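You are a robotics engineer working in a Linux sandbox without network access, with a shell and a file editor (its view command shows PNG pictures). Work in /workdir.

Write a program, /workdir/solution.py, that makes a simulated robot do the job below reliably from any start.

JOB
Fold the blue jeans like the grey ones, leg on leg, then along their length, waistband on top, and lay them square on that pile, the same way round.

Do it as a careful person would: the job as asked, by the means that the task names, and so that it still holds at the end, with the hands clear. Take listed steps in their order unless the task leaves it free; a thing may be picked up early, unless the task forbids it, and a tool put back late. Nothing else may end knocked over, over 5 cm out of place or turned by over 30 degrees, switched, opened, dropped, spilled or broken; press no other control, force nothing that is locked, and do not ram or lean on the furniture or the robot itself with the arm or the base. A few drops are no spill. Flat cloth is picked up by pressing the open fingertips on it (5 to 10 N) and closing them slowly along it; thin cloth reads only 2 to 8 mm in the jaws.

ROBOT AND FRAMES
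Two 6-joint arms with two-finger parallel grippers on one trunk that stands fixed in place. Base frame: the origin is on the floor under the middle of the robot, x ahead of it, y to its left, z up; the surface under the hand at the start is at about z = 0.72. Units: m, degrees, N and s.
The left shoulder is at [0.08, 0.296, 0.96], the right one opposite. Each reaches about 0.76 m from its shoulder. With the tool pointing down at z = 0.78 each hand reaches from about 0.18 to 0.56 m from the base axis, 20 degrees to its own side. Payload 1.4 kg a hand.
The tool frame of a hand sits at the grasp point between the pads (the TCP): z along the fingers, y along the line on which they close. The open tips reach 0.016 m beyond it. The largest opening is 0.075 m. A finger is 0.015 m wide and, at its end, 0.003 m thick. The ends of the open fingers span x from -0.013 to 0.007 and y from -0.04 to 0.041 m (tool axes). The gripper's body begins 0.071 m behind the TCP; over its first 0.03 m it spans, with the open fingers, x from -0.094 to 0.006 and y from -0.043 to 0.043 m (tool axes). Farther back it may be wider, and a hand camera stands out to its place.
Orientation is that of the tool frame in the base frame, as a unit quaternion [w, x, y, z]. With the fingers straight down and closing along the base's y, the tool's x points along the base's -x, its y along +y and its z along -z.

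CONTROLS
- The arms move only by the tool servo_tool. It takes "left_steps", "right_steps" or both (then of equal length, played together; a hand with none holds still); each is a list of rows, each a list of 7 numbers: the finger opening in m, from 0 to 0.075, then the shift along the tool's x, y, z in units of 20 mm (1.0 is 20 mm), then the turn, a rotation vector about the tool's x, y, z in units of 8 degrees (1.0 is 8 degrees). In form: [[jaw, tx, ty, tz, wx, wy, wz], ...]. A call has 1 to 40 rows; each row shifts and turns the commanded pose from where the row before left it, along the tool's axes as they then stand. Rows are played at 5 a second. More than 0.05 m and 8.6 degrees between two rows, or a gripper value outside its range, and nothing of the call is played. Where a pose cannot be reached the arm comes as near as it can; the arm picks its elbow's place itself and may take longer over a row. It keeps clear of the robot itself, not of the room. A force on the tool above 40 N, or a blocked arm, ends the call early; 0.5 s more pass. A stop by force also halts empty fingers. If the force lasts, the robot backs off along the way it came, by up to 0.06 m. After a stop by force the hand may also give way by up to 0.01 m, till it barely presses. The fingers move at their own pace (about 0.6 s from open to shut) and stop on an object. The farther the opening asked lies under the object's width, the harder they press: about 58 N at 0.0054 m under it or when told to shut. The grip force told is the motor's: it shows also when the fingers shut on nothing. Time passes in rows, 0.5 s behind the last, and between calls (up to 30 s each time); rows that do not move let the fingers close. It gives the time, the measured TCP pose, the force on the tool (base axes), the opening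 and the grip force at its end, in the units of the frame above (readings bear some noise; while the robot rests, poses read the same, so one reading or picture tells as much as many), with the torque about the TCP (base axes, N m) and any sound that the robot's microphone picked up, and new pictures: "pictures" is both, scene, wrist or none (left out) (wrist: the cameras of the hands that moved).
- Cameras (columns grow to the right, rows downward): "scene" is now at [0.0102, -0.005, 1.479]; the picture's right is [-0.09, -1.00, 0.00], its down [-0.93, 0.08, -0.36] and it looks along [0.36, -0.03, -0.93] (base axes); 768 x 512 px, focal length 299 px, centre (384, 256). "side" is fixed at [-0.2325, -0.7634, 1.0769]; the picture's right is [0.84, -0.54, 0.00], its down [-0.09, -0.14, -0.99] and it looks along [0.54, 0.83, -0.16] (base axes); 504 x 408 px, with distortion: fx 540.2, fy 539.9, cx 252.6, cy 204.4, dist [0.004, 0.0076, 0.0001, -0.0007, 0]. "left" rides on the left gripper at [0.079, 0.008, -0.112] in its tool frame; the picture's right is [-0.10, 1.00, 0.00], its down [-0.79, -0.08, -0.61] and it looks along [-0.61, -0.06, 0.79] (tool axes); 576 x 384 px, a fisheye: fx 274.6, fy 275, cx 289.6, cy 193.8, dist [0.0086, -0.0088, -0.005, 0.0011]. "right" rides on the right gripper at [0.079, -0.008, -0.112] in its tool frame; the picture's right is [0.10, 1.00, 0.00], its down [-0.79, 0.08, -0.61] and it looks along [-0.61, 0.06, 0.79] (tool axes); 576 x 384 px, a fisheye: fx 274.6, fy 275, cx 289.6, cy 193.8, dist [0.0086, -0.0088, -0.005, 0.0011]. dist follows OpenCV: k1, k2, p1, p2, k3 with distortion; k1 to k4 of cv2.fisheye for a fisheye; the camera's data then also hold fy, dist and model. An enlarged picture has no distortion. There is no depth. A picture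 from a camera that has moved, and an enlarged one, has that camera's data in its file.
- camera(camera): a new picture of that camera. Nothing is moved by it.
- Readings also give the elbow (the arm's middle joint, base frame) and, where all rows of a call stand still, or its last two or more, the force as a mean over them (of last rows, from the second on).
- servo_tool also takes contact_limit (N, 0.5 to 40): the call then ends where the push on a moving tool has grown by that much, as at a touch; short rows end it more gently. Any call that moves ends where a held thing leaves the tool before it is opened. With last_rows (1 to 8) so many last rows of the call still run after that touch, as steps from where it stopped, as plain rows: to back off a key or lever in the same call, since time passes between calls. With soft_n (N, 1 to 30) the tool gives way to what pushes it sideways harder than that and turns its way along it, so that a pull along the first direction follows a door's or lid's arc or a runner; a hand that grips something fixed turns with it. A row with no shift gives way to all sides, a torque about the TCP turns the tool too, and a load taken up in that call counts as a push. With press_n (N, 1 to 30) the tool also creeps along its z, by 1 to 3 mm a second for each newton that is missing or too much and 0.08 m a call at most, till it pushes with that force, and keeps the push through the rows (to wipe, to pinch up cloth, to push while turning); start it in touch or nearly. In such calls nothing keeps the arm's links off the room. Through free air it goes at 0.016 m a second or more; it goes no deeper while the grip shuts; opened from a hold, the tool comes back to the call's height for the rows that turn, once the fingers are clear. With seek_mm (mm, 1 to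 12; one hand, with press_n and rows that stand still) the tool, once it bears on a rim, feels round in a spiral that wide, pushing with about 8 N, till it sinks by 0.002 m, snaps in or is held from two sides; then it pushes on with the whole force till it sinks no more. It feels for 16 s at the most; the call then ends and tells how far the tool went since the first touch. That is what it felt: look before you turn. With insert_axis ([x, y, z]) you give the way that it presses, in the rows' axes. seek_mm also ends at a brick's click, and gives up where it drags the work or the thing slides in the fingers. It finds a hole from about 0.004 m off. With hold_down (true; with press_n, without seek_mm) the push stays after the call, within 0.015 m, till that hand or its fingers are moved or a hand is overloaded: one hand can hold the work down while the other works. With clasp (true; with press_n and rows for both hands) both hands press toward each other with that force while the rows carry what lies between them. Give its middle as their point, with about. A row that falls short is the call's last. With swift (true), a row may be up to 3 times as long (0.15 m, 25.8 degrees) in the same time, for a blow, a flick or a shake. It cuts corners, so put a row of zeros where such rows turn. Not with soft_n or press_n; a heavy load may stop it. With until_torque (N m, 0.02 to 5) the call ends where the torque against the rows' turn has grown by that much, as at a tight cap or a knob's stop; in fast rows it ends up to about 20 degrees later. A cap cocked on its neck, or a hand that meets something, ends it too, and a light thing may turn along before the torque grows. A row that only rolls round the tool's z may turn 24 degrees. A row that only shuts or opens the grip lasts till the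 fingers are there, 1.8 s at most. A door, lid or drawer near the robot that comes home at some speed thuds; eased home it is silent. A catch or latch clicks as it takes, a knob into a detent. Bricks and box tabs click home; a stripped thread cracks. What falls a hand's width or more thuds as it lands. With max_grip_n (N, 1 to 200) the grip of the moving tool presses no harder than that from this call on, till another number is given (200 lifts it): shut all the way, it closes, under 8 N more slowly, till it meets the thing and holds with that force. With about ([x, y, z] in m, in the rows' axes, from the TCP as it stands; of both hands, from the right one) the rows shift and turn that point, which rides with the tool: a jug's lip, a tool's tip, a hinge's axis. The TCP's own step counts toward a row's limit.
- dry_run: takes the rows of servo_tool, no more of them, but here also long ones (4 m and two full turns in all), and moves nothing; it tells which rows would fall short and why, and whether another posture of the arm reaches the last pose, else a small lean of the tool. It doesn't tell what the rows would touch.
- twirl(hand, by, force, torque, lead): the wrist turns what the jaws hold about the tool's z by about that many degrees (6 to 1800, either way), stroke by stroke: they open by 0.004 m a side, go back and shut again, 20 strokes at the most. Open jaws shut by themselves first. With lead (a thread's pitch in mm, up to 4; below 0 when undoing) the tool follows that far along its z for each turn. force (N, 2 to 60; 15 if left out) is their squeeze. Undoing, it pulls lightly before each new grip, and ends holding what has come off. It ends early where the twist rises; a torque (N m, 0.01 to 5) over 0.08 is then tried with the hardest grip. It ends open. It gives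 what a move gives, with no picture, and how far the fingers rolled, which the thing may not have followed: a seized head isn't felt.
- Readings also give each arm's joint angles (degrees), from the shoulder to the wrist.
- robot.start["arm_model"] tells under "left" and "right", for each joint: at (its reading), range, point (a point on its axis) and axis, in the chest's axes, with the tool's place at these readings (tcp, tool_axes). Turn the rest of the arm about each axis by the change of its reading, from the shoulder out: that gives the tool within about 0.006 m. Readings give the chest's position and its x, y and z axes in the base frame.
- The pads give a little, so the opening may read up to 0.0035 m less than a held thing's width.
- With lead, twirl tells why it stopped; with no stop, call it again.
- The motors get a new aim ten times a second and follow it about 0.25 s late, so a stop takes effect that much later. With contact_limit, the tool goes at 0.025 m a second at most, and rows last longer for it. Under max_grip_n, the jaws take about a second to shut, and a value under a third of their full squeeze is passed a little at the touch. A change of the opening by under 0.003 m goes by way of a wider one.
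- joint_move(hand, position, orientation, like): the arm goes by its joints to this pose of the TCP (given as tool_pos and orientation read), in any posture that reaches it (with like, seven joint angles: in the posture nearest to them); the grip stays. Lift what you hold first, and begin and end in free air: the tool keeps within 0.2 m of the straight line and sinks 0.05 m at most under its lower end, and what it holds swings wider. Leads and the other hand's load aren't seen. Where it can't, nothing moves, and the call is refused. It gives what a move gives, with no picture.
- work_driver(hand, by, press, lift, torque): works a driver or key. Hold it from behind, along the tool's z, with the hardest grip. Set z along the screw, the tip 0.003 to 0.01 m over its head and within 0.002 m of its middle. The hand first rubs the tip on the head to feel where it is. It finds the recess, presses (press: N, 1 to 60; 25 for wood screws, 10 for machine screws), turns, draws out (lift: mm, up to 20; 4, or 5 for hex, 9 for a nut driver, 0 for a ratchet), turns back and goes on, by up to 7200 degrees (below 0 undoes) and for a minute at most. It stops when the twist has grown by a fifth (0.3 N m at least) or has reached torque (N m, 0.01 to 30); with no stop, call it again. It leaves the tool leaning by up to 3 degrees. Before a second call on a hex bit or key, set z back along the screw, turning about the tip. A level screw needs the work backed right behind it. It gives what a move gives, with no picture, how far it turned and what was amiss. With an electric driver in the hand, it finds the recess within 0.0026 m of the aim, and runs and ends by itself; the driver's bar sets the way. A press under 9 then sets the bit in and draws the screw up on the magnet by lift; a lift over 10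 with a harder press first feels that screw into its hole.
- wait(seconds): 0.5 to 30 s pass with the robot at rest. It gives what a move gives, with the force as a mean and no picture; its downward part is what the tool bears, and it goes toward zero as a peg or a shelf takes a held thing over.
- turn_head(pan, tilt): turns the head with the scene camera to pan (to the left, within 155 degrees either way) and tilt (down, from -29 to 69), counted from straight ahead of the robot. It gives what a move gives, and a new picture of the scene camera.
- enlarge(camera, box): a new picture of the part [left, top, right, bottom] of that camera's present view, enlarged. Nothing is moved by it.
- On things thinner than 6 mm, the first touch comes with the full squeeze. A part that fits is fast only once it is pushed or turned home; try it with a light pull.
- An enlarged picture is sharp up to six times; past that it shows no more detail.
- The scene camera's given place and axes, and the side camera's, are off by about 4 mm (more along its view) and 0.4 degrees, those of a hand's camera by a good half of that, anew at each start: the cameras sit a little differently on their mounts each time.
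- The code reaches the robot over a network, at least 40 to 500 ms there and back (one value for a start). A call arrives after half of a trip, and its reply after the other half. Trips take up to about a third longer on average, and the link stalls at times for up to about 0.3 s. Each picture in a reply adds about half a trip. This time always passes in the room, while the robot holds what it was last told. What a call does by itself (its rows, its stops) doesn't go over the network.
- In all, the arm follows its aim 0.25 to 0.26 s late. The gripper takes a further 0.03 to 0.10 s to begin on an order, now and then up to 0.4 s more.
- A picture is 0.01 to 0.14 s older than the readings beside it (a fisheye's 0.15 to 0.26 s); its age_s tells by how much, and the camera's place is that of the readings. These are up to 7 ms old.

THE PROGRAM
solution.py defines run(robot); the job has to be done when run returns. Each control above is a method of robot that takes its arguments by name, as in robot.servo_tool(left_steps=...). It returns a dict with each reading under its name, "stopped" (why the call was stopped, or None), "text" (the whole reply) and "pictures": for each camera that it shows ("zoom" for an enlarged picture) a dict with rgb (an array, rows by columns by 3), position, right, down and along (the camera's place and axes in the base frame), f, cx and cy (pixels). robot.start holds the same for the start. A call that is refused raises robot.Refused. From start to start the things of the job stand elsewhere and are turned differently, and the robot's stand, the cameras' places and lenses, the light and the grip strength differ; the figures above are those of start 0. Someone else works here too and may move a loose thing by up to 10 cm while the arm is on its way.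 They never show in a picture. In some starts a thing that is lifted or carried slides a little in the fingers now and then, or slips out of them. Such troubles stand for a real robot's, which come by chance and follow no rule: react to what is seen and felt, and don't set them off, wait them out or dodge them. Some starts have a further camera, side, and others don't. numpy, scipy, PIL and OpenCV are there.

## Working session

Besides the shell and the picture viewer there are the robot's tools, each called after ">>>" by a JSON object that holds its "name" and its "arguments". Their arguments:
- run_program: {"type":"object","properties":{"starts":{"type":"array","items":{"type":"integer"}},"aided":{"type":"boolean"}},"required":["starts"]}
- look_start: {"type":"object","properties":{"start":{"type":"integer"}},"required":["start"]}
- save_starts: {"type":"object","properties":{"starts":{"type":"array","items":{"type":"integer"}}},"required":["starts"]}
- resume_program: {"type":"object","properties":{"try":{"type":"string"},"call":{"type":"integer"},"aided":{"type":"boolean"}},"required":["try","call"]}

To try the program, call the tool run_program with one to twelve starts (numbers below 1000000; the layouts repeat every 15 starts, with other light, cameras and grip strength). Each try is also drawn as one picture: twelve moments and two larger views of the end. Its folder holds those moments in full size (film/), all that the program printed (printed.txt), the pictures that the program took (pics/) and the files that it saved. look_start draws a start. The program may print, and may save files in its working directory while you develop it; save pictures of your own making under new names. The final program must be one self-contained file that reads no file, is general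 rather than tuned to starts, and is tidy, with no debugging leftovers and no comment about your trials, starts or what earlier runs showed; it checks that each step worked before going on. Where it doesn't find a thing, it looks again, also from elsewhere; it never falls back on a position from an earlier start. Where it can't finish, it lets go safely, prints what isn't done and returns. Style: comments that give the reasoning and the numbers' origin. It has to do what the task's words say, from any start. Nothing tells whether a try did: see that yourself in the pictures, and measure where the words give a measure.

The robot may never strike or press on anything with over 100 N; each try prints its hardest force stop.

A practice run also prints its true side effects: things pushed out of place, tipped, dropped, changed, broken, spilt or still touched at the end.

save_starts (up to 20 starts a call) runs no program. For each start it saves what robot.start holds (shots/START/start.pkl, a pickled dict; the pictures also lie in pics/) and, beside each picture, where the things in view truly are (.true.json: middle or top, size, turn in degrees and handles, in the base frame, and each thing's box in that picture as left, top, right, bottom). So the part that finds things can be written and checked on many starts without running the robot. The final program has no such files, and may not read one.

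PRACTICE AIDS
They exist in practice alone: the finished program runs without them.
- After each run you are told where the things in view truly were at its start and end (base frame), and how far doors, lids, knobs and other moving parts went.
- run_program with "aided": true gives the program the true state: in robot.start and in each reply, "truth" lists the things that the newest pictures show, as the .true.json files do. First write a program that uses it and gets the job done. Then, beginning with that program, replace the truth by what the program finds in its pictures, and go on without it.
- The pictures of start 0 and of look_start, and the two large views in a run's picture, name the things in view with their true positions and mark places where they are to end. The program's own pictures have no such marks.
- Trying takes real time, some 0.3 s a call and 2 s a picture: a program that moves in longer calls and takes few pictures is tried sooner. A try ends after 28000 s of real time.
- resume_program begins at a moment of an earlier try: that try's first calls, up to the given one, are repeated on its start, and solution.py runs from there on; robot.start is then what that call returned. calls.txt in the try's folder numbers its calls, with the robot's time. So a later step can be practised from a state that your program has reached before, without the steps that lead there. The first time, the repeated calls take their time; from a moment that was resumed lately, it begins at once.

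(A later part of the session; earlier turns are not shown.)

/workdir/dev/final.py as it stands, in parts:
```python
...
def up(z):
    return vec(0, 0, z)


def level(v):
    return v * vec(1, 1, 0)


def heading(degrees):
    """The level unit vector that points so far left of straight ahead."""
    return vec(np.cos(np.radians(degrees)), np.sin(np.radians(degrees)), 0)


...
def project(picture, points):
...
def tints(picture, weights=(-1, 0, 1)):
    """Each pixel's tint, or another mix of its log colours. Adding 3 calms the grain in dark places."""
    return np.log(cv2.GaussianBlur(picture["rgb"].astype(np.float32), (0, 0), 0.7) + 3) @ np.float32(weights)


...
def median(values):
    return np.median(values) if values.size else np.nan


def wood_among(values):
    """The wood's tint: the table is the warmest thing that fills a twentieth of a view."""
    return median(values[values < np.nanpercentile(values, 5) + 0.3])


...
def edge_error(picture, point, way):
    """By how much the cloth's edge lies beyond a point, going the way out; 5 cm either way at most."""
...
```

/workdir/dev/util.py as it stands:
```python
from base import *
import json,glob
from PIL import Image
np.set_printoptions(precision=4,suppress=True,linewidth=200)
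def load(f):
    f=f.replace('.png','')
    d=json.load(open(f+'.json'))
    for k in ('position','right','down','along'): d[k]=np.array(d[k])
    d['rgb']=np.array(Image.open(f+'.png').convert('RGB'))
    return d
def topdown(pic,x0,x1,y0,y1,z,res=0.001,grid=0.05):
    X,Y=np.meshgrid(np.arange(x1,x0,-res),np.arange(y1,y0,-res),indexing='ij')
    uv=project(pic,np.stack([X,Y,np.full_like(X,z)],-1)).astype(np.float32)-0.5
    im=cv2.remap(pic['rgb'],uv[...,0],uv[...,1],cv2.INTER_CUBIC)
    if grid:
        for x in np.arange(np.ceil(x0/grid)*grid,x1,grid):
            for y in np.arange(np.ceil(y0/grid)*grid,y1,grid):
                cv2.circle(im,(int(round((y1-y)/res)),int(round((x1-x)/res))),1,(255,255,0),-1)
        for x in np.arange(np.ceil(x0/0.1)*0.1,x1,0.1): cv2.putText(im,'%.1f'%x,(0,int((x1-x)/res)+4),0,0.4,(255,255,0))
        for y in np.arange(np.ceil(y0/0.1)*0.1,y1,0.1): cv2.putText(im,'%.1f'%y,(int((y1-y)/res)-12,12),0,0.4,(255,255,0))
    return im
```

```bash
cd /workdir/dev; cat f3.py
```

```text
# ---------------------------------------------------------------------------------------- gripping

class Grip:
    """One hand's plan to pick up cloth at an edge.

    The inner fingertip is set down at hold, the outer one an opening further along the way out.
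    edges lists (point, way out, tolerance) for the cloth's edges that the hand is set by.
    axes(tip, rolled) gives the tool's axes at a place, with rolled applied to them.
    Unrolled, both fingers close along the cloth and pinch up a pleat. Rolled, it is a scoop: the
    outer finger slides over the table, under all layers, while the inner one comes down on them.
    A good grip's width lies between least and most; moves shift the place after each bad one.
    """

    def __init__(self, hold, way, opening, axes, edges, least, moves, most=JAW, roll=0, force=5, squeeze=5, bulge=0):
        self.hold, self.way, self.opening, self.axes, self.edges = hold, way, opening, axes, edges
        self.least, self.most, self.moves, self.roll, self.bulge = least, most, moves, roll, bulge
        self.force, self.squeeze = force, squeeze  # pushes on the cloth, before and while closing
        self.shift = np.zeros(3)  # what the hand's camera has added to the planned place
        self.offset = np.zeros(3)  # where the arm's readings put a point, less the scene camera's place
        self.trim, self.misses = 0.0, 0
        self.set, self.held = None, None  # the axes it was set down with; its pose once shut

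    def centre(self, shut=0.0):
        """The planned point between the fingertips when they have closed by this share."""
        half = self.opening / 2 * (1 - shut if self.roll else 1)
        return self.hold + half * (self.way * np.cos(np.radians(self.roll)) + up(np.sin(np.radians(self.roll))))

    def rolled(self, axes, degrees):
        return turned(axes, np.cross(up(1), self.way), degrees)

    def correct(self, reply, h, tip, axes, first):
        """Correct the roll by the torque; return the shift that the hand's picture asks for, or None."""
        drift = tip - self.centre()
        # A leaning finger touches with its heel, 7 mm from its middle, and the edge beside it bulges.
        touch = drift if self.roll else drift + 0.007 * axes[:, 0] + up(self.bulge)
        errors = [edge_error(reply["pictures"][h], point + touch, way) for point, way, _ in self.edges]
        log('  settle', h[0], errors, 'F', reply[h + '_force'], 'trim %.1f' % self.trim)  #D
        if self.misses and not self.roll:
            errors[0] = min(errors[0], 0)  # a missed pleat has pushed the edge out; don't follow it
        fix = sum(error * way for error, (_, way, _) in zip(errors, self.edges))
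        self.offset = level(drift + fix)
        # A finger on the table reads 2 to 4 mm under the planned height. If it reads above it, the
        # hand is truly lower than it reads and bears too hard to slide: come down again less far.
        high = (drift - self.shift)[2] if self.roll else 0
        fix = fix + up(min(high + 0.003, 0.006) * (high > 0))
        # The wrist is up to 6 degrees off its reading. A pleat needs both fingers to bear alike (no
        # torque), a scoop the outer one (0.1 N m). One finger alone gives about 0.2 N m.
        torque = np.dot(reply[h + "_ft_torque"], np.cross(self.way, up(1)))
        trim = 12 * (max(0, 0.1 - torque) if self.roll else -torque)
        self.trim = np.clip(self.trim + trim, -7, 7)
        self.set = self.rolled(self.set, trim / 2)
        placed = all(abs(error) < tolerance for error, (_, _, tolerance) in zip(errors, self.edges))
        log('     high %.4f' % high)  #D
        return None if placed and not (first and (abs(trim) > 1.5 or high > 0)) else fix

    def after_miss(self, width):
        """Try a little elsewhere, and harder if too little was caught; ask less from the third miss on."""
        move = self.moves[self.misses]
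        self.misses += 1
        self.hold = self.hold + move
        self.edges = [(point + move - way * (move @ way), way, tolerance) for point, way, tolerance in self.edges]
        if width < self.least:
            self.force = min(self.force + 1, 6.5)  # friction adds up to 3 N: within the task's 10 N
            self.squeeze = self.squeeze if self.roll else self.force
        if self.misses >= 3:
            self.least, self.most = max(0.002, 0.7 * self.least), self.most + 0.001


def set_down(rig, grips):
    """Press the open fingers on the cloth, and move them till the hands' cameras show them in place.

    Camera and fingers are rigid together, so this takes out the errors of the arm's readings and of
    the scene camera, and follows cloth that has been moved a little since it was seen.
    """
    for attempt in range(4):
        places = {h: grip.centre() + grip.shift for h, grip in grips.items()}
        for h, grip in grips.items():
            grip.set = grip.axes(places[h], lambda axes: grip.rolled(axes, grip.roll + grip.trim))
            rig.hand[h].jaw = grip.opening
        rig.go({h: [(places[h] + up(0.04), grips[h].set)] for h in grips}, step=0.014 if attempt else 0.035)
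        heights, shares = (0.025, 0.014, 0.006, 0, 0, 0, 0), vec(0, 0, 0, 0, 0.6, 1, 1)
        paths = {h: [(places[h] + up(z), grips[h].set) for z in heights] for h in grips}
        if not rig.play(paths, pushes={h: shares * grips[h].force for h in grips}, pictures="wrist"):
            if attempt == 3:
                raise Again("the fingers can't be set down")
            for grip in grips.values():
                grip.shift += up(0.003)
            continue
        fixes = {h: grip.correct(rig.reply, h, *rig.hand[h].read(rig.reply), not attempt) for h, grip in grips.items()}
        grips = {h: grip for h, grip in grips.items() if fixes[h] is not None}
        if not grips or attempt == 3:
            return
        for h, grip in grips.items():  # most of the way, since the edge gives a little under the finger
            grip.shift += 0.8 * fixes[h] * min(1, 0.03 / (np.linalg.norm(fixes[h]) + 1e-6))
            if np.linalg.norm(grip.shift) > 0.055:  # more than arm and camera can be off together
                raise Again("the cloth is not where it was seen")


def shut_and_lift(rig, grips):
    """Close at 3 cm a second and lift by 2 cm. A 0.3 mm tremble keeps the joints from sticking."""
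    count = int(np.ceil(max(grip.opening for grip in grips.values()) / 0.006))
    shares = np.r_[np.arange(1, count + 1) / count, 1, 1]
    paths = {h: [(grip.centre(share) + grip.shift + up(0.0003 * (k % 2)), grip.set) for k, share in enumerate(shares)]
             for h, grip in grips.items()}
    rig.play(paths, {h: grip.opening * (1 - shares) for h, grip in grips.items()},
             {h: [grip.squeeze] * len(shares) for h, grip in grips.items()})
    for h, grip in grips.items():
        grip.held = paths[h][-1][0]
    rig.go({h: [(grip.held + up(0.02), grip.set)] for h, grip in grips.items()}, step=0.008, rest=1)


def pick_up(rig, grips):
    """Take the cloth with each hand. The opening tells how many layers it has: about 1 mm each."""
    rig.unpark(grips)
    while True:
        set_down(rig, grips)
        shut_and_lift(rig, grips)
        log('  w', list(grips), [rig.width(h) for h in grips], 't', rig.reply['time'])  #D
        grips = {h: grip for h, grip in grips.items() if not grip.least <= rig.width(h) <= grip.most}
        if not grips:
            return
        log('  MISS', list(grips))  #D
        for h, grip in grips.items():
            if grip.misses == len(grip.moves):
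                raise Again("the fingers get no good grip on the cloth")
            grip.after_miss(rig.width(h))
        rig.open(grips)


def end_scoop(rig, h, jeans, t, sign, depth, opening, moves, flip=None, **options):
    """A scoop at t under the jeans' start (sign -1) or end (+1), that far in; moves as (deeper, along t)."""
    way, yaw = sign * jeans.S, jeans.head + 90
    edge = jeans.at(jeans.along(t)[int(sign > 0)], t, 0.003)

    def axes(tip, rolled):  # a lean along the edge keeps the fingers square to it
        return rig.arm[h].reach(tip, rolled(downward(yaw + (flip or 0))), yaw if flip is None else None)[0]

    return Grip(edge - depth * way, way, opening, axes, [(edge, way, 0.005)],
                moves=[side * jeans.T - deeper * way for deeper, side in moves], force=4, **options)


def release(rig, poses, ahead, opening, nudge):
    """Open, go on ahead by nudge, which rolls out the edge that the grip had turned back, and rise."""
    count = max(1, int(np.ceil(nudge / 0.012)))
    steps = [(0.0005, 0), (0.001, 0), (0.0015, 0)]  # all but still while the fingers part
    steps += [(nudge * share, 0.003 * share) for share in np.arange(1, count + 1) / count]
    steps += [(nudge + 0.004, z) for z in (0.015, 0.04, 0.07)]
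    jaws = [opening / 2] + [opening] * (len(steps) - 2) + [max(opening, 0.05)]
    rig.play({h: [(tip + ahead * on + up(z), axes) for on, z in steps] for h, (tip, axes) in poses.items()},
             {h: jaws for h in poses})


def attempt(step, rig, *args, hands=HANDS):
    """Do a step. If it goes wrong, let go; the look that follows decides what is left to do."""
    try:
        step(rig, *args)
        return True
    except Again as reason:
        print("Looking again:", reason)
        log('AGAIN', step.__name__, reason)  #D
        rig.let_go(hands)
        return False


# -------------------------------------------------------------------------------- step 1: leg on leg

def seam_pleat(rig, h, jeans):
    """A pleat on the far outer seam: the left hand's just below the waistband, the right's at the hem."""
    sign = -SIDE[h]  # along s, toward this hand's end
    t = jeans.across(jeans.start + 0.02 if h == "left" else jeans.end - 0.025)[1] - 0.025
    end = jeans.along(t)[int(sign > 0)]
    yaw = jeans.head + 90
    if h == "left":  # 8 cm from the end both fingers are off the stiff waistband; the seam flares here
        s = end + 0.08
        yaw += np.degrees(np.arctan2(jeans.across(s + 0.02)[1] - jeans.across(s - 0.02)[1], 0.04))
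        edge = jeans.at(s, jeans.across(s)[1], 0.003)
    else:  # 3.6 cm from the end the outer finger is 1 cm inside the hem
        s = end - 0.036
        edge = jeans.at(s, jeans.across(s - 0.01)[1], 0.003)
    out, way, opening = heading(yaw), heading(yaw - 90 * sign), 0.05

    def axes(tip, rolled):  # leaning out, for the far seam lies beyond an upright hand's reach
        return rolled(rig.arm[h].reach(tip, leaned(downward(yaw), 20, yaw), yaw, 24)[0])

    # One finger's width inside the seam, a pleat takes the leg's front and back, over 2.8 mm. Less
    # is its front alone, or the seam slipping off: then go further in and away from the end.
    moves = [-a * out - b * way for a, b in ((0.003, 0.006), (0.003, 0.006), (-0.004, -0.008), (0.006, 0.006))]
    edges = [(edge, out, 0.004), (jeans.at(end, t, 0.003), sign * jeans.S, 0.008)]
    return Grip(edge - 0.016 * out - way * opening / 2, way, opening, axes, edges, 0.0028, moves,
                bulge=0.006 if h == "left" else 0.003)


def fold_legs(rig, jeans):
    """Take the far leg's outer seam and carry it over the jeans' middle line onto the near one."""
    middle = np.median(np.mean(jeans.edges(0.04, 0.96)[1:], axis=0))
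    grips = {h: seam_pleat(rig, h, jeans) for h in HANDS}
    # Where each hand holds: along s, less the half of its pleat that the seam between them loses,
    # and from the middle line, to 1 cm inside the seam.
    place = {h: grip.edges[0][0] @ jeans.S + SIDE[h] * grip.opening / 2 for h, grip in grips.items()}
    span = {h: grip.edges[0][0] @ jeans.T - middle - 0.01 for h, grip in grips.items()}
    pick_up(rig, grips)

    def spot(h, t, z, outward=0.0):
        return jeans.at(place[h] - SIDE[h] * outward, middle + t, z) + grips[h].offset

    # Pinching may have dragged the jeans away from the robot: the near edge tells by how much.
    now = Outline(View(rig.picture()).blue, jeans.head)
    dragged = {h: np.clip(np.median([now.across(s)[0] - jeans.across(s)[0] for s in jeans.start + vec(*places)]), -0.03, 0.05)
               for h, places in (("left", (0.07, 0.1, 0.13)), ("right", (0.5, 0.56, 0.62)))}
    log('  off', grips['left'].offset, grips['right'].offset, 'drift', dragged['left'], dragged['right'])  #D
    # The seam lands ahead of the fingers by what they hold and by the cloth that rises to them, and
    # it is drawn taut only afterwards.
    draw = 0.018
    land = {h: min(span[h] - ahead - dragged[h], spot(h, 0, 0)[0] - draw - NEAREST)
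            for h, ahead in (("left", 0.05), ("right", 0.038))}

    def axes(h, tip, share):
        """On the way, each hand turns 45 degrees and leans inward, which twists the seam over with it.

        Till the platform is near it also leans further out, so that the seam hangs ahead of it.
        """
        start = grips[h].set
        lean = np.degrees(np.arcsin(start[0, 2]))
        final = leaned(downward(jeans.head + 90 - 45 * SIDE[h]), 20, -90 * SIDE[h])
        between = blend(leaned(start, -lean, 0), final, min(1, 1.3 * share))
        room = np.clip((tip[0] - 0.27) / 0.0025, 0, 45)
        return rig.arm[h].reach(tip, leaned(between, min(room, lean + 30 * share), 0), 0)[0]

    # The waist is one piece with the near half, so the left hand keeps to a slightly slack circle
    # about the middle line. The leg is free below the crotch: the right hand goes lower and 4 cm
    # inward, which keeps the leg from being pulled off the table between the two hands.
    ways = {"left": [(spot("left", span["left"] - 0.02, 0.045, 0.01), grips["left"].set)],
            "right": [(spot("right", span["right"] - 0.022, 0.06, -0.04), grips["right"].set)]}
    arc = ((45, 0.61, 0.098), (70, 0.31, 0.115), (92, 0, 0.106), (110, -0.35, 0.089), (130, -0.65, 0.064), (152, -0.9, 0.038))
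    for share, (angle, part, z) in zip(np.arange(1, 7) / 6, arc):
        radius = (span["left"] - 0.012) * (1 - share) + land["left"] * share
        tips = {"left": spot("left", radius * np.cos(np.radians(angle)), 0.003 + 0.95 * radius * np.sin(np.radians(angle)), 0.005),
                "right": spot("right", part * (span if part > 0 else land)["right"], z, -0.04)}
        for h in HANDS:
            ways[h].append((tips[h], axes(h, tips[h], share)))
    final = {h: axes(h, spot(h, -land[h] - draw, 0.01), 1) for h in HANDS}
    for h, outward in (("left", 0.005), ("right", -0.04)):
        ways[h].append((spot(h, -land[h], 0.02, outward), final[h]))
    try:
        rig.carry({h: way[:2] for h, way in ways.items()}, step=0.025, rest=1)
        rig.carry({h: way[2:] for h, way in ways.items()}, step=0.025, rest=1)
    except Again:
        # Short of the top of the arc a dropped end falls back, so lay the other one back beside it.
        back = {h: [pose for pose in way[::-1] if (pose[0] - rig.tip(h)) @ jeans.T > 0] + [(grips[h].held + up(0.005), grips[h].set)]
                for h, way in ways.items() if rig.holds(h) and rig.tip(h) @ jeans.T > middle - 0.04}
        for h, way in back.items():
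            rig.go({h: way}, step=0.025)
        if back or not any(map(rig.holds, HANDS)):
            raise
    # Low over the near leg: stretch the seam between the hands, draw the leg taut, and set it down.
    for t, z, outward in ((0, 0.02, 0.013), (draw, 0.02, 0.013), (draw, 0.012, 0)):
        poses = {h: (spot(h, -land[h] - t, z, outward), final[h]) for h in HANDS}
        rig.go({h: [poses[h]] for h in HANDS}, step=0.008, rest=int(outward > 0))
    release(rig, poses, -jeans.T, 0.04, 0)


def turned_back_edges(picture, jeans):
    """For each hand: where the top leg's edge lies turned back, and how far inside its seam is there.

    The seam is sought at the hip, the thigh and the calf, to 2 cm short of the other seams there.
    Up to 6 cm it has merely landed short. At the thigh the inseam may pass for it, so the hip decides.
    """
    hip, thigh, calf = (outer_seam(picture, jeans, s, depth) for s, depth in ((0.16, 0.125), (0.27, 0.14), (0.53, 0.11)))
    corner = turned_corner(picture, jeans)
    found = {"left": corner if corner[1] else thigh if min(thigh[1], hip[1]) > 0.06 else hip, "right": calf}
    return {h: (edge, inside) for h, (edge, inside) in found.items() if inside > 0.06}


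def stroke_out(rig, jeans, edges):
    """Set nearly shut fingers just behind a turned-back edge and open them toward it.

    Rolled by 12 degrees, one finger pins the leg with 3 N while the other sweeps up and turns the
    edge over. An edge wider than the opening is pushed on from there, with the pin lifted.
    """
    way, roll, count, paths, jaws = -jeans.T, 12, 6, {}, {}
    slant = way * np.cos(np.radians(roll)) + up(np.sin(np.radians(roll)))
    for h, (edge, inside) in edges.items():
        stroke = inside + 0.014  # from a finger's width behind the seam
        start = level(edge - way * stroke) + up(TABLE + 0.005)
        axes = leaned(downward(bearing(-way) - 90 * SIDE[h]), roll, bearing(way))
        axes = rig.arm[h].reach(start + way * 0.03, axes, -90 * SIDE[h])[0]
        widest, further = min(JAW, stroke + 0.005), max(0, stroke - JAW - 0.012)
        jaws[h] = [0.005] * 4 + list(np.linspace(0.005, widest, count + 1)) + [widest] * 5
        heights = [0.025, 0.012, 0.004] + [0] * (count + 3) + [0.006, 0.008, 0.025, 0.045]
        shares = [0] * (count + 6) + [0.3, 0.8, 1, 1]
        paths[h] = [(start + slant * jaw / 2 + way * further * share + up(z), axes)
                    for jaw, z, share in zip(jaws[h], heights, shares)]
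        rig.hand[h].jaw = 0.005
    rig.unpark(edges)
    rig.go({h: [(path[0][0] + up(0.02), path[0][1])] for h, path in paths.items()})
    rig.play(paths, jaws, {h: [0, 0, 0, 1.5] + [3] * (count + 2) + [0] * 4 for h in edges})


def short_edges(picture, jeans):
    """For each hand: where the top leg lies over 2.5 cm short of the near edge, and by how much."""
    found = {"left": outer_seam(picture, jeans, 0.27, 0.08), "right": outer_seam(picture, jeans, 0.55, 0.06)}
    return {h: (edge, inside) for h, (edge, inside) in found.items() if inside > 0.025}


def draw_out(rig, jeans, edges):
    """Pinch the top leg just inside its seam and draw it to the near edge, which pulls out its tucks.

    A 3 cm pleat takes one or two layers, 2 to 6 mm, and leaves the lower leg lying.
    """
    opening, upright, grips, ways = 0.03, downward(jeans.head + 90), {}, {}
    for h, (edge, inside) in edges.items():
        edge = level(edge) + up(TABLE + 0.003)
        hold = edge + jeans.T * (inside + 0.016) - jeans.S * opening / 2 + up(0.002)
        grips[h] = Grip(hold, jeans.S, opening, lambda tip, rolled, arm=rig.arm[h]: rolled(arm.reach(tip, upright)[0]),
                        [(edge, -jeans.T, 0.008)], 0.0015, [0.003 * jeans.T] * 2, most=0.0065, force=6, squeeze=6)
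    pick_up(rig, grips)
    for h, grip in grips.items():  # the first centimetre only takes up the slack
        distance = min(edges[h][1] + 0.01, grip.held[0] - NEAREST)
        ways[h] = [rig.arm[h].pose(grip.held - jeans.T * distance * share + up(z), upright)
                   for share, z in ((0.5, 0.025), (1, 0.02), (1, 0.008))]
        log('  drew', h, '%.3f' % distance)  #D
    rig.carry(ways, step=0.012, rest=1)
    release(rig, {h: way[-1] for h, way in ways.items()}, -jeans.T, 0.03, 0)


def leg_on_leg(rig):
    """Returns the outline of the jeans with one leg on the other."""
    spread = jeans = spread_outline(look(rig).blue)
    waist, hems = (np.ptp(spread.across(s)) for s in (spread.start + 0.03, spread.end - 0.03))
    if waist > hems:  # spread legs stand wider than the waist
        raise Stuck("the jeans don't lie with their waist to the left")
    for _ in range(TRIES):
        attempt(fold_legs, rig, jeans)
        view = look(rig)
        if area_of(view.blue) < 0.85 * spread.area:
            break
        jeans = spread_outline(view.blue)
    jeans = legs_outline(view.blue, spread.head)
    log('strip', jeans.length, jeans.area, jeans.head, [np.ptp(jeans.across(jeans.start+s)) for s in (0.03,0.1,0.2,0.3,0.45,0.68)])  #D
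    if jeans.area > 0.65 * spread.area or jeans.length < 0.9 * spread.length:  # half, and the gap's cloth
        raise Stuck("the legs don't lie on each other")
    picture = rig.enlarge(view)
    for faults, remedy, rounds in ((turned_back_edges, stroke_out, TRIES), (short_edges, draw_out, 2)):
        for _ in range(rounds):  # what these rounds leave ends up inside the bundle
            edges = faults(picture, jeans)
            if not edges:
                break
            attempt(remedy, rig, jeans, edges)
            view = look(rig)
            jeans, picture = legs_outline(view.blue, jeans.head), rig.enlarge(view)
            log('strip', jeans.length, jeans.area, jeans.head, [np.ptp(jeans.across(jeans.start+s)) for s in (0.03,0.1,0.2,0.3,0.45,0.68)])  #D
    return jeans
```

```bash
cd /workdir/dev; cat f4.py
```

```text
# ------------------------------------------------------------------------ step 2: along their length

# Shares of the radius along and up: a half circle, 12 % low, so that the cloth stays slack. The
# heavy waist comes down taut instead: its fold rolls on only while the cloth is in the air.
RISE = ((0.1, 0.3), (0.4, 0.65), (0.8, 0.88))
ARCH = {"right": RISE + ((1.2, 0.85), (1.55, 0.62), (1.8, 0.35), (2.0, 0.0)),
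        "left": RISE + ((1.2, 0.9), (1.55, 0.78), (1.8, 0.55), (1.95, 0.27), (2.0, 0.0))}
ROLL_OUT = 0.055  # let go, the waistband ends this far ahead of the fingers: the grip's depth and its bend


def swing(rig, h, start, goal, yaw):
    """Poses that fold an end over. The fingers lead by 15 degrees going up and trail coming down."""
    radius, ahead = np.linalg.norm(level(goal - start)) / 2, bearing(goal - start)
    way = []
    for along, height in ARCH[h]:
        tip = start + (goal - start) * along / 2 + up(height * radius)
        toward = ahead if h == "left" and along > 1 else None  # stretching across, it leans square to the fold
        way.append(rig.arm[h].pose(tip, leaned(downward(yaw), 15 * (1 - along), ahead), toward, 50))
    return way


def fold_hems(rig, legs, shorten):
    """Scoop up both hems, four layers and over 3 mm, and fold them in to shorten the jeans so much.

    The top hem may lie 2 cm short, and the pleat has creased its near half: grip deep, past the middle.
    """
    depth = 0.045
    grip = end_scoop(rig, "right", legs, legs.across(legs.end - 0.03).mean() + 0.015, 1, depth, 0.065,
                     ((0, 0.012), (0, -0.03), (0.005, 0.015), (0, -0.025)), least=0.003, roll=12, squeeze=2.5)
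    pick_up(rig, {"right": grip})
    # The grip travels twice its distance from the fold, whose bend takes up 18 mm more.
    goal = grip.held - legs.S * 2 * (shorten - depth + 0.018) + up(0.012)
    way = swing(rig, "right", grip.held, goal, legs.head + 90)
    rig.carry({"right": way}, step=0.025, rest=1)
    release(rig, {"right": way[-1]}, -legs.S, 0.03, 0.03)


def fold_waist(rig, legs, goal):
    """Carry the waistband, which the left hand holds, over to the goal short of the hems' fold.

    The next grip needs the band within 3 cm of the fold. Arm and scene camera may differ by 2 cm and
    the jeans may slide, so the hand's camera measures the gap from the fingers to the fold. If it is
    too wide, lift the waist and bring it down further on: pushing would only drag the whole bundle.
    """
    start = rig.hand["left"].aim[0] - up(0.02)
    way = swing(rig, "left", start, goal, legs.head + 90)
    for tries_left in reversed(range(TRIES)):
        way[-1] = rig.arm["left"].pose(goal, leaned(downward(legs.head + 90), -5, legs.head), legs.head, 50)
        rig.carry({"left": way}, step=0.025, rest=2, pictures="wrist")
        band_end = level(rig.tip("left") + legs.S * ROLL_OUT) + up(TABLE + 0.01)
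        short = edge_error(rig.reply["pictures"]["left"], band_end, legs.S)
        log('  gap %.4f' % short, 'w', rig.width('left'), 'short of goal %.3f' % ((goal - rig.tip('left')) @ legs.S), goal, rig.tip('left'))  #D
        if short < 0.027 or not tries_left:
            break
        rig.carry({"left": way[-2:-6:-1]}, step=0.025)
        goal = goal + legs.S * (short - 0.01)
        way = swing(rig, "left", start, goal, legs.head + 90)[len(RISE) + 1:]
    release(rig, {"left": way[-1]}, legs.S, 0.04, 0.02)


def wrist_plan(rig, end, head, pile):
    """For a bundle with this end and heading: (degrees missing, half turn or none) for the right wrist.

    The wrist has to take the bundle's end and to turn it to the pile's heading within its range.
    """
    arm, plans = rig.arm["right"], []
    for flip in (0, 180):
        scoop = turned(downward(head + 90 + flip), heading(head + 90), 20)
        taking = arm.reach(end - heading(head) * 0.04 + up(0.01), scoop, most=24)[1]
        hanging = pile.centre - heading(pile.head) * pile.length / 2 + up(TABLE + pile.length)
        laying = arm.reach(hanging, downward(pile.head + 90 + flip), pile.head, elbow=Arm.ELBOW)[1]
        plans.append((max(taking, laying), flip))
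    return min(plans)


def near_line(legs):
    return np.median(legs.edges(0.55, 0.95)[1])


def fold_length(rig, jeans, pile):
    """Fold the hems in till the jeans are twice as long as the pile, then the waist over them.

    The left hand holds the waistband throughout, so it can draw the jeans along the table: away
    from the pile, and to where both hands reach what they have to.
    """
    # Rolled steeply and pressing lightly, the outer finger gets under the stiff band. Its four layers
    # are 4 to 8.5 mm; more means that it is crumpled in the jaws. Further tries stay near its middle:
    # held near the edge where its two halves join, their free corners flop over.
    grip = end_scoop(rig, "left", jeans, jeans.across(jeans.start + 0.025).mean() + 0.005, -1, 0.05, 0.07,
                     ((0, -0.012), (0, 0.018), (0.005, -0.024), (0, 0.012)), least=0.004, most=0.0085, roll=22, squeeze=2)
    pick_up(rig, {"left": grip})
    t = grip.hold @ jeans.T
    inside = t - near_line(jeans) - 0.005  # the band is to land as far from the near edge as it lies now
    legs, pulled = jeans, 0.035  # the hand goes that far before the hems follow: slack, and soft joints

    def pull(distance):
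        """Draw the jeans waist first. Long pulls veer out, along the arm's reach."""
        nonlocal legs, pulled
        pulled += distance
        tip = grip.held - jeans.S * pulled + jeans.T * 0.14 * distance * (distance > 0.1) + up(0.02)
        rig.carry({"left": [rig.arm["left"].pose(tip, grip.set, jeans.head + 180, 50)]}, step=0.02, rest=1)
        legs = legs_outline(look(rig, ["right"]).blue, legs.head)

    def landing():
        """Where the band's grip comes down for the band to end at the hems' fold."""
        near = near_line(legs)
        return legs.at(legs.along(near + 0.09)[1] - ROLL_OUT, near + inside, 0.025)

    # The rolled right hand needs 8 cm between the hems and the pile, over the depth of its body.
    for _ in range(TRIES):
        hem = legs.at(legs.end, legs.across(legs.end - 0.03).mean())
        beside, beyond = (pile.points - hem) @ legs.T, (pile.points - hem) @ legs.S
        room = beyond[(beside > -0.03) & (beside < 0.11)].min(initial=1)
        log('  room %.3f' % room)  #D
        if room > 0.08:
            break
        pull(0.1 - room)
    wanted = legs.end - jeans.length + 2 * pile.length + 0.005  # where the hems' fold is to lie
    for tries in range(TRIES + 1):
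        log('  extra %.3f head %.1f' % (legs.end - wanted, legs.head))  #D
        if legs.end - wanted < 0.09:  # under twice the grip's depth there is nothing to fold
            break
        if tries == TRIES:
            raise Stuck("the hems can't be folded in")
        attempt(fold_hems, rig, legs, legs.end - wanted, hands=["right"])
        legs = legs_outline(look(rig, ["right"]).blue, legs.head)

    # The shortest pull after which the left hand reaches the fold and the right wrist lacks 15
    # degrees at most, which the soft bundle forgives. Past 0.37 m the waist would leave its reach.
    plans = []
    for distance in np.arange(0, 0.37 - pulled, 0.025):
        fold = landing() + legs.S * (ROLL_OUT - distance)
        if not rig.arm["left"].reach(fold, downward(legs.head + 90), legs.head, 28, 50)[1]:
            plans.append((max(wrist_plan(rig, fold - legs.T * 0.025 - up(0.025), legs.head, pile)[0], 15), distance))
            if plans[-1][0] == 15:
                break
    distance = min(plans, default=(0, 0.37 - pulled))[1]
    log('  pull %.3f' % distance, str(np.round(plans, 2).tolist()))  #D
    if distance > 0:
        pull(distance)

    fold_waist(rig, legs, landing())


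def checked_bundle(rig, view, head, pile):
    """The outline of the folded jeans, if they are of the pile's size and have the waistband on top."""
    bundle = Outline(view.blue, head).aligned(0.15, 0.85)
    width = np.ptp(bundle.t)
    log('bundle', bundle.length, bundle.area, width, bundle.head)  #D
    if abs(bundle.length - pile.length) > pile.length / 3 or width > pile.length:
        raise Stuck("the folded jeans are not of the pile's size")
    end = bundle.at(bundle.end, bundle.across(bundle.end - 0.05).mean(), Pile.HEIGHT / 2)
    if not waistband_seen(rig.enlarge(view), end, bundle.head):
        raise Stuck("the waistband is not to be seen on top of the folded jeans")
    return bundle


def in_thirds(rig, jeans, pile):
    """Returns the outline of the bundle; s runs toward its waistband."""
    for _ in range(TRIES):
        attempt(fold_length, rig, jeans, pile)
        view = look(rig)
        if Outline(view.blue, jeans.head).length < 1.5 * pile.length:
            break
        jeans = legs_outline(view.blue, jeans.head)
    return checked_bundle(rig, view, jeans.head, pile)


# ----------------------------------------------------------------------------- step 3: onto the pile

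def lay_on_pile(rig, bundle, pile):
    """Scoop the bundle at its waistband, let it hang, swing it over the pile and drape it there."""
    arm = rig.arm["right"]
    near, far = np.median(bundle.edges(0.15, 0.6)[1:], axis=1)
    t = (near + far) / 2 - 0.008  # under its weight's middle: the outer seams are the thicker side
    length = bundle.along(t)[1] - bundle.start
    flip = wrist_plan(rig, bundle.at(bundle.start + length, t), bundle.head, pile)[1]
    # Twelve layers read over 12 mm; less has left out the waistband or the hems' fold, so go deeper.
    grip = end_scoop(rig, "right", bundle, t, 1, 0.06, JAW, ((0.005, 0), (0, 0.012), (0, -0.024), (0, 0.012)), flip,
                     least=0.012, roll=20, squeeze=2.5)
    pick_up(rig, {"right": grip})
    hang = grip.hold @ bundle.S - bundle.start
    aside = grip.hold @ bundle.T - (near + far) / 2
    log('  near far', near, far, 'flip', flip, 'hang', hang, 'aside', aside)  #D

    def holding(tip, yaw, lean, toward=None):
        return arm.pose(tip, leaned(downward(yaw + flip), lean, yaw + 90), toward, elbow=Arm.ELBOW + 1)

    def draping(centre, head):
        """From hanging over the pile's near end, up to its far end, as the cloth lays itself down.

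        The bundle's foot is combed 2 cm along the pile first, so that it can't tuck under, and the
        grip ends 2 cm past its place, for the bend that stays between it and the pile.
        """
        last = centre + heading(head) * (hang - length / 2 + 0.02) + heading(head + 90) * aside
        steps = ((1.0, 1.15), (0.98, 0.93), (0.7, 0.85), (0.42, 0.62), (0.18, 0.33), (0, 0))
        return [holding(last - heading(head) * back * (hang + 0.02) + up(TABLE + Pile.HEIGHT + 0.012 + high * hang),
                        head + 90, 0, pile.head) for back, high in steps]

    def target():
        """The hanging hips pull the cloth 5 mm to the right, and a flipped hand twists it 4 degrees left."""
        return pile.centre + heading(pile.head + 90) * 0.005, pile.head - 4 * flip / 180

    def polar(tip, axes):
        return vec(np.linalg.norm(level(tip) - arm.foot), arm.azimuth(tip), tip[2], yaw_and_lean(axes, arm.azimuth(tip))[0])

    # Rise over the bundle, so that it peels off the table instead of being dragged.
    way = [holding(grip.held - bundle.S * back * hang + up(z), bundle.head + 90, 15, bundle.head + 180 if flip else None)
           for back, z in ((0.05, 0.04), (0.2, 0.55 * hang), (0.25, hang), (0.1, hang + 0.05))]
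    rig.carry({"right": way}, step=0.022)
    # Swing about the arm's foot, drawn in to 0.36 m, where the hand can stand upright at this height.
    centre, head = target()
    down = draping(centre, head)
    first, last = polar(*way[-1]), polar(*down[0])
    way = []
    for share in np.arange(1, 6) / 6:
        radius, azimuth, z, yaw = first + (last - first) * share
        radius = min(radius, 0.36 + (first[0] - 0.36) * (1 - share) ** 3)
        way.append(holding(arm.foot + heading(azimuth) * radius + up(z + (last[2] - z) * share), yaw - flip, 15 * (1 - share)))
    rig.carry({"right": way + down[:1]}, step=0.022, rest=5, pictures="scene")  # a second for the swaying
    if pile.follow(rig.reply["pictures"]["scene"]):
        centre, head = target()
        down = draping(centre, head)
        rig.carry({"right": down[:1]}, step=0.015, rest=4)

    # Measure while still holding on. If it lies over 2 cm or 8 degrees off, lift it and lay it again,
    # making up for most of the error; far larger figures come from a hidden edge, not from the cloth.
    for tries_left in reversed(range(TRIES)):
        rig.carry({"right": down[1:]}, step=0.02, rest=2, pictures="scene")
        off, skew = pile.misfit(rig.reply["pictures"]["scene"], length, far - near)
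        log('  misfit', off, skew, 't', rig.reply['time'])  #D
        distance = np.linalg.norm(off)
        if not tries_left or (distance < 0.02 and abs(skew) < 8) or distance > 0.07 or abs(skew) > 25:
            break
        centre, head = centre - 0.8 * off, head - 0.7 * skew
        rig.carry({"right": down[-2::-1]}, step=0.022)
        down = draping(centre, head)
        rig.carry({"right": down[:1]}, step=0.015, rest=4)

    # Open while going on: the outer finger slides out from under the band, the inner one smooths it.
    tip, axes = down[-1]
    steps = ((0.005, 0), (0.012, 0), (0.02, 0), (0.028, 0.002), (0.032, 0.01), (0.034, 0.035), (0.034, 0.07), (0.034, 0.1))
    rig.play({"right": [(tip + heading(head) * on + up(z), axes) for on, z in steps]},
             {"right": [min(JAW, 0.015 * (k + 1)) for k in range(len(steps))]})


def onto_pile(rig, bundle):
    """Lay the bundle on the pile as it stands now, and measure the result with the hands clear."""
    width = np.median(np.ptp(bundle.edges(0.15, 0.6)[1:], axis=0))
    for _ in range(TRIES):
        pile = search(rig, Pile.find, "the grey pile")
        attempt(lay_on_pile, rig, bundle, pile)
        view = look(rig)
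        if view.blue[pile.mask].mean() > 0.3:
            break
        bundle = checked_bundle(rig, view, bundle.head, pile)
    else:
        raise Stuck("the folded jeans can't be carried")
    off, skew = pile.misfit(view.picture, bundle.length, width)
    log('final', off, skew)  #D
    if np.linalg.norm(off) > 0.04 or abs(skew) > 15:
        raise Stuck("they lie %.0f mm and %.0f degrees off the pile" % (1000 * np.linalg.norm(off), abs(skew)))
    end = pile.centre + off + heading(pile.head + skew) * bundle.length / 2 + up(TABLE + Pile.HEIGHT + 0.025)
    if not waistband_seen(rig.enlarge(view), end, pile.head + skew):
        raise Stuck("their waistband is not to be seen on top, over the grey one")
    print("Done: the jeans lie on the pile, %.0f mm and %.0f degrees off it." % (1000 * np.linalg.norm(off), abs(skew)))


def run(robot):
    rig = Rig(robot)
    left_to_do = ["folding leg on leg", "folding along their length", "laying them square on the pile"]
    try:
        rig.park()
        search(rig, Pile.find, "the grey pile")  # no use folding without the pattern to fold to
        jeans = leg_on_leg(rig)
        left_to_do.pop(0)
        bundle = in_thirds(rig, jeans, search(rig, Pile.find, "the grey pile"))
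        left_to_do.pop(0)
        onto_pile(rig, bundle)
    except (Again, Stuck, robot.Refused) as reason:
        print("Not done: %s. Reason: %s." % (", ".join(left_to_do), reason))
        log('GAVE UP', reason)  #D
        for hand in rig.hand.values():
            hand.restart(rig.reply)
        rig.let_go()
```

```bash
cd /workdir/dev; grep -n -A12 'def edge_error' old_final.py; cat tedge.py; cat fake2.py | head -80
```

```text
517:def edge_error(picture, point, way):
518-    """By how much the cloth's edge lies beyond a point, going the way out; 5 cm either way at most."""
519-    steps, sideways = np.arange(-0.05, 0.05, 0.0005), np.linspace(-0.006, 0.006, 9)
520-    tint = tint_at(picture, point + steps[:, None, None] * way + sideways[:, None] * np.cross(up(1), way))
521-    wood = np.mean(tint < wood_among(tints(picture)) + NOT_WOOD, axis=1) > 0.5
522-    return steps[np.argmin(np.cumsum(wood) - np.cumsum(~wood))]  # the cut that sorts the fewest wrongly
523-
524-
525-def stitching(picture, origin, along, across, depth):
526-    """For each mm of depth from origin, going across: how plainly a stitched line runs along there.
527-
528-    The thread is orange, so its tint lies below that of the denim within 15 mm. A line has to run
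529-    over most of 7 cm, at a slant of up to 20 degrees; it counts as seen from STITCHED up.
import glob,sys,numpy as np,cv2
from util import load
import final as F, old_final as O
from scipy.spatial.transform import Rotation
D=[];big=[]
for d in sorted(sum([glob.glob(f'../runs/{r}_*') for r in sys.argv[1:]],[])):
  for h,sg in (('left',1),('right',-1)):
    C=np.array([[-0.10*sg,1,0],[-0.79,-0.08*sg,-0.61],[-0.61,-0.06*sg,0.79]]); C=Rotation.from_matrix(C.T).as_matrix(); P=np.array([0.079,0.008*sg,-0.112])
    for f in sorted(glob.glob(d+f'/pics/*_{h}.png'))[1:]:
        p=load(f); R=np.array([p['right'],p['down'],p['along']]).T@C.T; tip=p['position']-R@P+0.016*R[:,2]
        if tip[2]>0.745: continue
        for a in (0,86,-94):
            w=F.heading(a); q=F.level(tip+w*0.02)+F.up(0.723); o,n=O.edge_error(p,q,w),F.edge_error(p,q,w)
            if abs(o)<0.045:
                D.append(n-o)
                if abs(n-o)>0.003: big.append((f[8:],a,round(o,4),round(n,4)))
print(len(D),np.percentile(D,[0,1,5,50,95,99,100])); print(*big,sep='\n')
"""Kinematic stand-in for the final program; pictures come from a recorded run."""
import sys,pickle,glob,importlib.util,os
from util import *
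from fake import Fake
sp=importlib.util.spec_from_file_location('sol','/workdir/solution.py'); M=importlib.util.module_from_spec(sp); sp.loader.exec_module(M)
real=M.edge_error; M.edge_error=lambda *a,**k: real(*a,**k)*0+0.001
rel=M.release
def release(*a,**k):
    if sys._getframe(1).f_code.co_name=='draw_out': d=f.d; rel(*a,**k); f.d=d; return
    d=f.keep if f.stage==2 else f.d; rel(*a,**k); f.stage+=1; f.d=d
sw=M.swing
def swing(*a,**k): f.keep=f.d; return sw(*a,**k)
M.swing=swing; M.release=release
pu=M.pick_up
def pick_up(rig,grips):
    for g in grips.values(): g.most=1
    pu(rig,grips)
M.pick_up=pick_up
fo=M.Pile.follow
def follow(s,p): r=fo(s,p); f.stage+=1; f.d=np.zeros(3); return r
M.Pile.follow=follow
if 'flap' in sys.argv:
    sys.argv.remove('flap'); os_=M.outer_seam; M.outer_seam=lambda *a:(os_(*a)[0],0.1)
M.waistband_seen=(lambda w:lambda *a:w(*a) or True)(M.waistband_seen)
if 'tuck' in sys.argv:
    sys.argv.remove('tuck'); os_=M.outer_seam; M.outer_seam=lambda *a:(os_(*a)[0],0.05)
if 'gap' in sys.argv:
    sys.argv.remove('gap'); fw=M.fold_waist
    def fold_waist(*a):
        e=M.edge_error; M.edge_error=lambda *a:0.035; fw(*a); M.edge_error=e
    M.fold_waist=fold_waist
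if os.path.exists('log.txt'): os.remove('log.txt')
for k in sys.argv[1:]:
    f=Fake(int(k),M); M.run(f); print('start',k,'time',round(f.t),'calls',f.n)
```

```bash
cd /workdir/dev; python3 tedge.py 043 044 045 2>&1 | tail -20
```

```text
('043_start268/pics/017_left.png', 86, np.float64(0.0265), np.float64(0.0025))
('043_start272/pics/048_left.png', 0, np.float64(0.044), np.float64(0.0495))
('043_start273/pics/077_right.png', -94, np.float64(0.0255), np.float64(0.007))
('043_start273/pics/082_right.png', -94, np.float64(0.0255), np.float64(0.0075))
('043_start273/pics/091_right.png', -94, np.float64(0.026), np.float64(0.008))
('043_start273/pics/104_right.png', -94, np.float64(0.024), np.float64(0.0085))
('043_start273/pics/109_right.png', -94, np.float64(0.024), np.float64(0.008))
('043_start274/pics/065_right.png', -94, np.float64(0.0225), np.float64(0.0075))
('043_start277/pics/010_left.png', 86, np.float64(0.0195), np.float64(-0.0005))
('043_start277/pics/051_right.png', 0, np.float64(0.0445), np.float64(0.0495))
('044_start280/pics/042_left.png', 0, np.float64(0.0445), np.float64(0.0495))
('044_start280/pics/057_right.png', 0, np.float64(0.026), np.float64(-0.033))
('044_start282/pics/008_left.png', 86, np.float64(0.0215), np.float64(-0.0035))
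('044_start283/pics/008_left.png', 86, np.float64(0.0255), np.float64(0.0045))
('044_start286/pics/008_left.png', 86, np.float64(0.0445), np.float64(0.0495))
('044_start286/pics/051_left.png', 86, np.float64(0.007), np.float64(0.0175))
('044_start292/pics/010_left.png', 86, np.float64(0.0205), np.float64(-0.002))
('045_start293/pics/018_right.png', 86, np.float64(-0.023), np.float64(-0.0355))
('045_start308/pics/021_right.png', -94, np.float64(0.014), np.float64(-0.044))
('045_start323/pics/018_right.png', 86, np.float64(-0.015), np.float64(-0.044))
```

```bash
cd /workdir/dev; cat > tedge2.py <<'E'
import glob,sys,numpy as np,cv2
from util import load
import final as F, old_final as O
from scipy.spatial.transform import Rotation
cases=[('043_start273/pics/077_right.png',-94),('044_start282/pics/008_left.png',86),('044_start280/pics/057_right.png',0),('045_start293/pics/018_right.png',86),('045_start308/pics/021_right.png',-94),('044_start286/pics/051_left.png',86)]
T=[]
for f,a in cases:
    h='left' if 'left' in f else 'right'; sg=1 if h=='left' else -1
    C=np.array([[-0.10*sg,1,0],[-0.79,-0.08*sg,-0.61],[-0.61,-0.06*sg,0.79]]); C=Rotation.from_matrix(C.T).as_matrix(); P=np.array([0.079,0.008*sg,-0.112])
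    p=load('../runs/'+f); R=np.array([p['right'],p['down'],p['along']]).T@C.T; tip=p['position']-R@P+0.016*R[:,2]
    w=F.heading(a); q=F.level(tip+w*0.02)+F.up(0.723); o,n=O.edge_error(p,q,w),F.edge_error(p,q,w)
    im=p['rgb'][...,::-1].copy()
    px=lambda s:tuple(int(v) for v in F.project(p,q+s*w))
    for s in np.arange(-0.05,0.05,0.005): cv2.circle(im,px(s),1,(255,255,255),-1)
    cv2.circle(im,px(o),4,(0,255,0),1); cv2.circle(im,px(n),4,(0,0,255),1)
    T.append(im)
cv2.imwrite('../pics/m.png',np.vstack([np.hstack(T[:3]),np.hstack(T[3:])]))
E
python3 tedge2.py
```

```text
(no output)
```

View /workdir/pics/m.png

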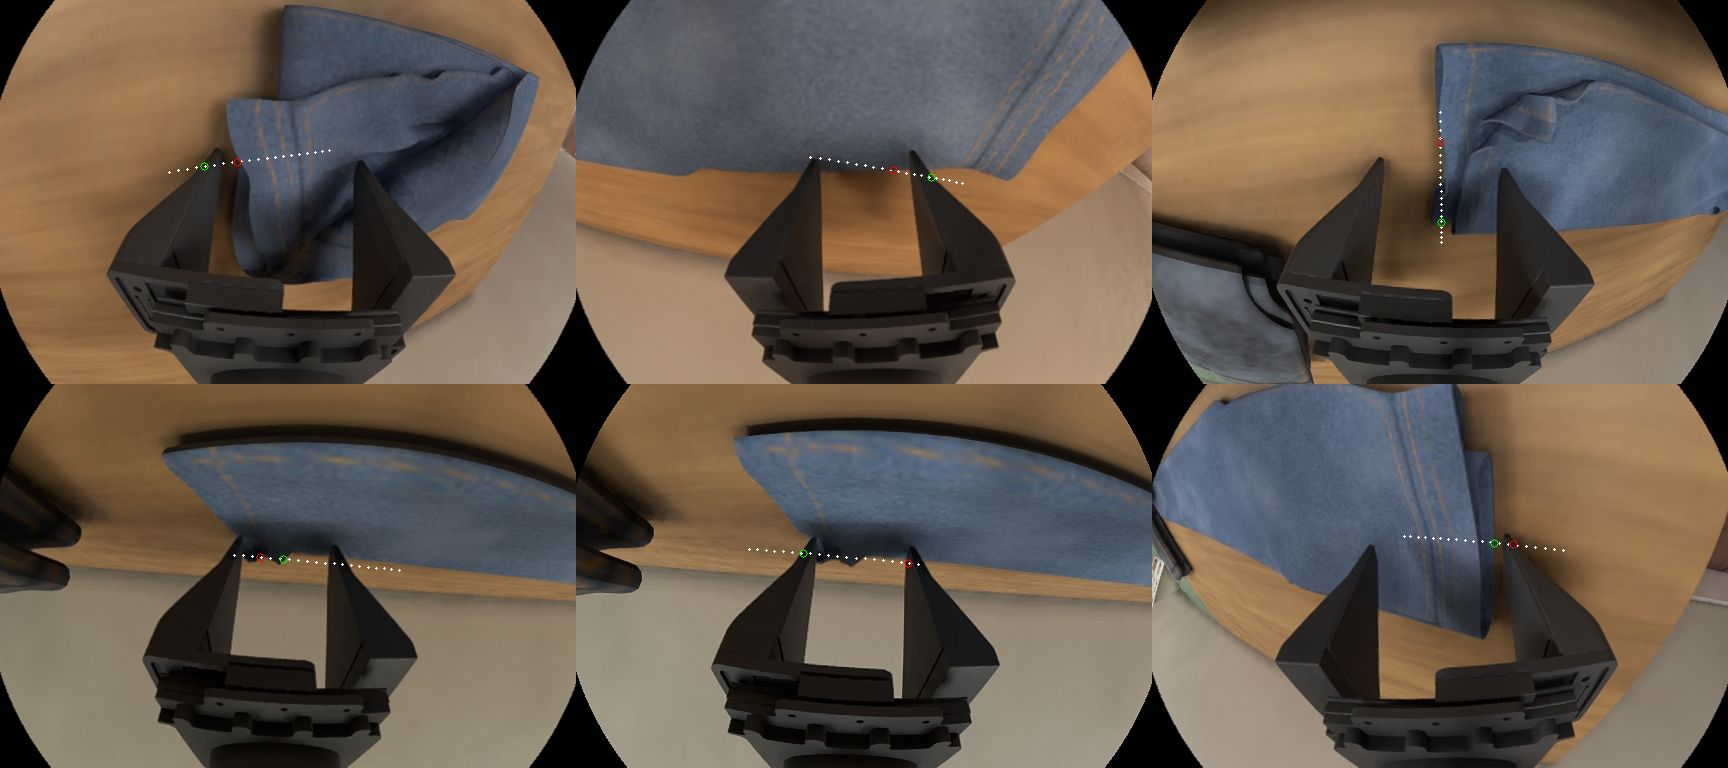

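```bash
cd /workdir/dev; cat > tedge3.py <<'E'
import glob,sys,numpy as np,cv2
from util import load
import final as F
for d in sorted(glob.glob('../runs/044_*')):
  for h in ('left','right'):
    out=[]
    for f in sorted(glob.glob(d+f'/pics/*_{h}.png'))[1:8:3]:
        p=load(f); t=F.tints(p); w=F.wood_among(t); t=t-w; L=F.tints(p,(0,0,1))
        fing=np.r_[t[240:270,170:200].ravel(),t[240:270,385:410].ravel()]
        fl=np.r_[L[240:270,170:200].ravel(),L[240:270,385:410].ravel()]
        c=t[60:200,150:430]; cl=L[60:200,150:430]; m=(c>0.6)&(cl>np.median(fl)+0.5)
        out.append('f %.2f/%.1f d %.2f %.2f/%.1f'%(np.median(fing),np.median(fl),np.percentile(c[m],10),np.median(c[m]),np.median(cl[m])) if m.any() else '')
    print(d[-3:],h[0],' | '.join(out))
E
python3 tedge3.py
```

```text
279 l f 0.72/3.5 d 0.90 0.97/4.8 | f 0.43/3.6 d 0.82 0.92/4.8
279 r f 0.58/3.8 d 0.98 1.03/5.0 | f 0.49/3.7 d 0.91 0.97/4.8
280 l f 0.72/3.6 d 0.97 1.01/4.8 | f 0.52/3.7 d 0.83 0.94/4.8
280 r f 0.49/3.4 d 0.97 1.01/4.8 | f 0.52/3.7 d 0.87 0.96/4.7 | f 0.49/3.3 d 0.88 0.96/4.5
281 l f 0.74/3.7 d 0.91 0.95/5.0 | f 0.73/3.5 d 0.91 0.95/4.9 | f -0.03/4.4 d 0.92 0.96/5.0
281 r f 0.47/3.6 d 0.93 0.99/5.0 | f 0.45/3.8 d 0.83 0.92/4.9
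282 l f 0.69/3.4 d 0.95 0.99/4.7 | f 0.43/3.3 d 0.84 0.94/4.6
282 r f 0.54/3.4 d 0.98 1.02/4.7 | f 0.55/3.4 d 0.97 1.02/4.6
283 l f 0.70/3.3 d 0.97 1.01/4.5 | f -0.04/4.0 d 0.98 1.00/4.6
283 r f 0.59/3.6 d 0.97 1.01/4.7 | f 0.60/3.6 d 0.96 1.02/4.7 | f 0.31/3.0 d 0.70 0.86/4.4
284 l f 0.75/3.4 d 0.96 1.00/4.6 | f -0.03/4.2 d 0.95 1.01/4.7
284 r f 0.46/3.3 d 0.95 1.01/4.8 | f 0.45/3.2 d 0.80 0.88/4.5
285 l f 0.68/3.5 d 0.97 1.01/4.7 | f -0.03/4.1 d 0.93 0.99/4.7
285 r f 0.55/3.3 d 0.97 1.03/4.6 | f 0.56/3.2 d 0.98 1.03/4.6 | f 0.56/3.7 d 0.90 0.96/4.5
286 l f 0.73/3.6 d 0.96 1.00/4.8 | f 0.72/3.6 d 0.95 1.00/4.8 | f 0.43/3.4 d 0.85 0.94/4.8
286 r f 0.51/3.5 d 0.97 1.01/4.8 | f 0.54/3.8 d 0.87 0.95/4.6 | f 0.40/3.2 d 0.79 0.89/4.6
287 l f 0.75/3.4 d 0.93 0.97/4.7 | f 0.49/3.5 d 0.83 0.94/4.6
287 r f 0.43/3.4 d 0.95 1.01/4.9 | f 0.45/3.7 d 0.87 0.93/4.7 | f 0.46/3.4 d 0.78 0.88/4.7
288 l f 0.73/3.5 d 0.95 0.99/4.8 | f 0.72/3.6 d 0.95 0.99/4.8 | f -0.03/4.4 d 0.92 0.93/4.9
288 r f 0.35/3.4 d 0.93 0.99/4.8 | f 0.46/3.6 d 0.88 0.93/4.7
290 l f 0.62/3.4 d 0.94 0.99/4.6 | f 0.50/3.5 d 0.82 0.94/4.5
290 r f 0.49/3.4 d 0.97 1.02/4.7 | f 0.48/3.4 d 0.92 0.97/4.6
292 l f 0.69/3.5 d 0.95 0.99/4.7 | f 0.68/3.5 d 0.94 0.99/4.7 | f 0.49/3.6 d 0.84 0.95/4.7
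292 r f 0.54/3.4 d 0.97 1.02/4.6 | f 0.51/3.6 d 0.87 0.95/4.5
```

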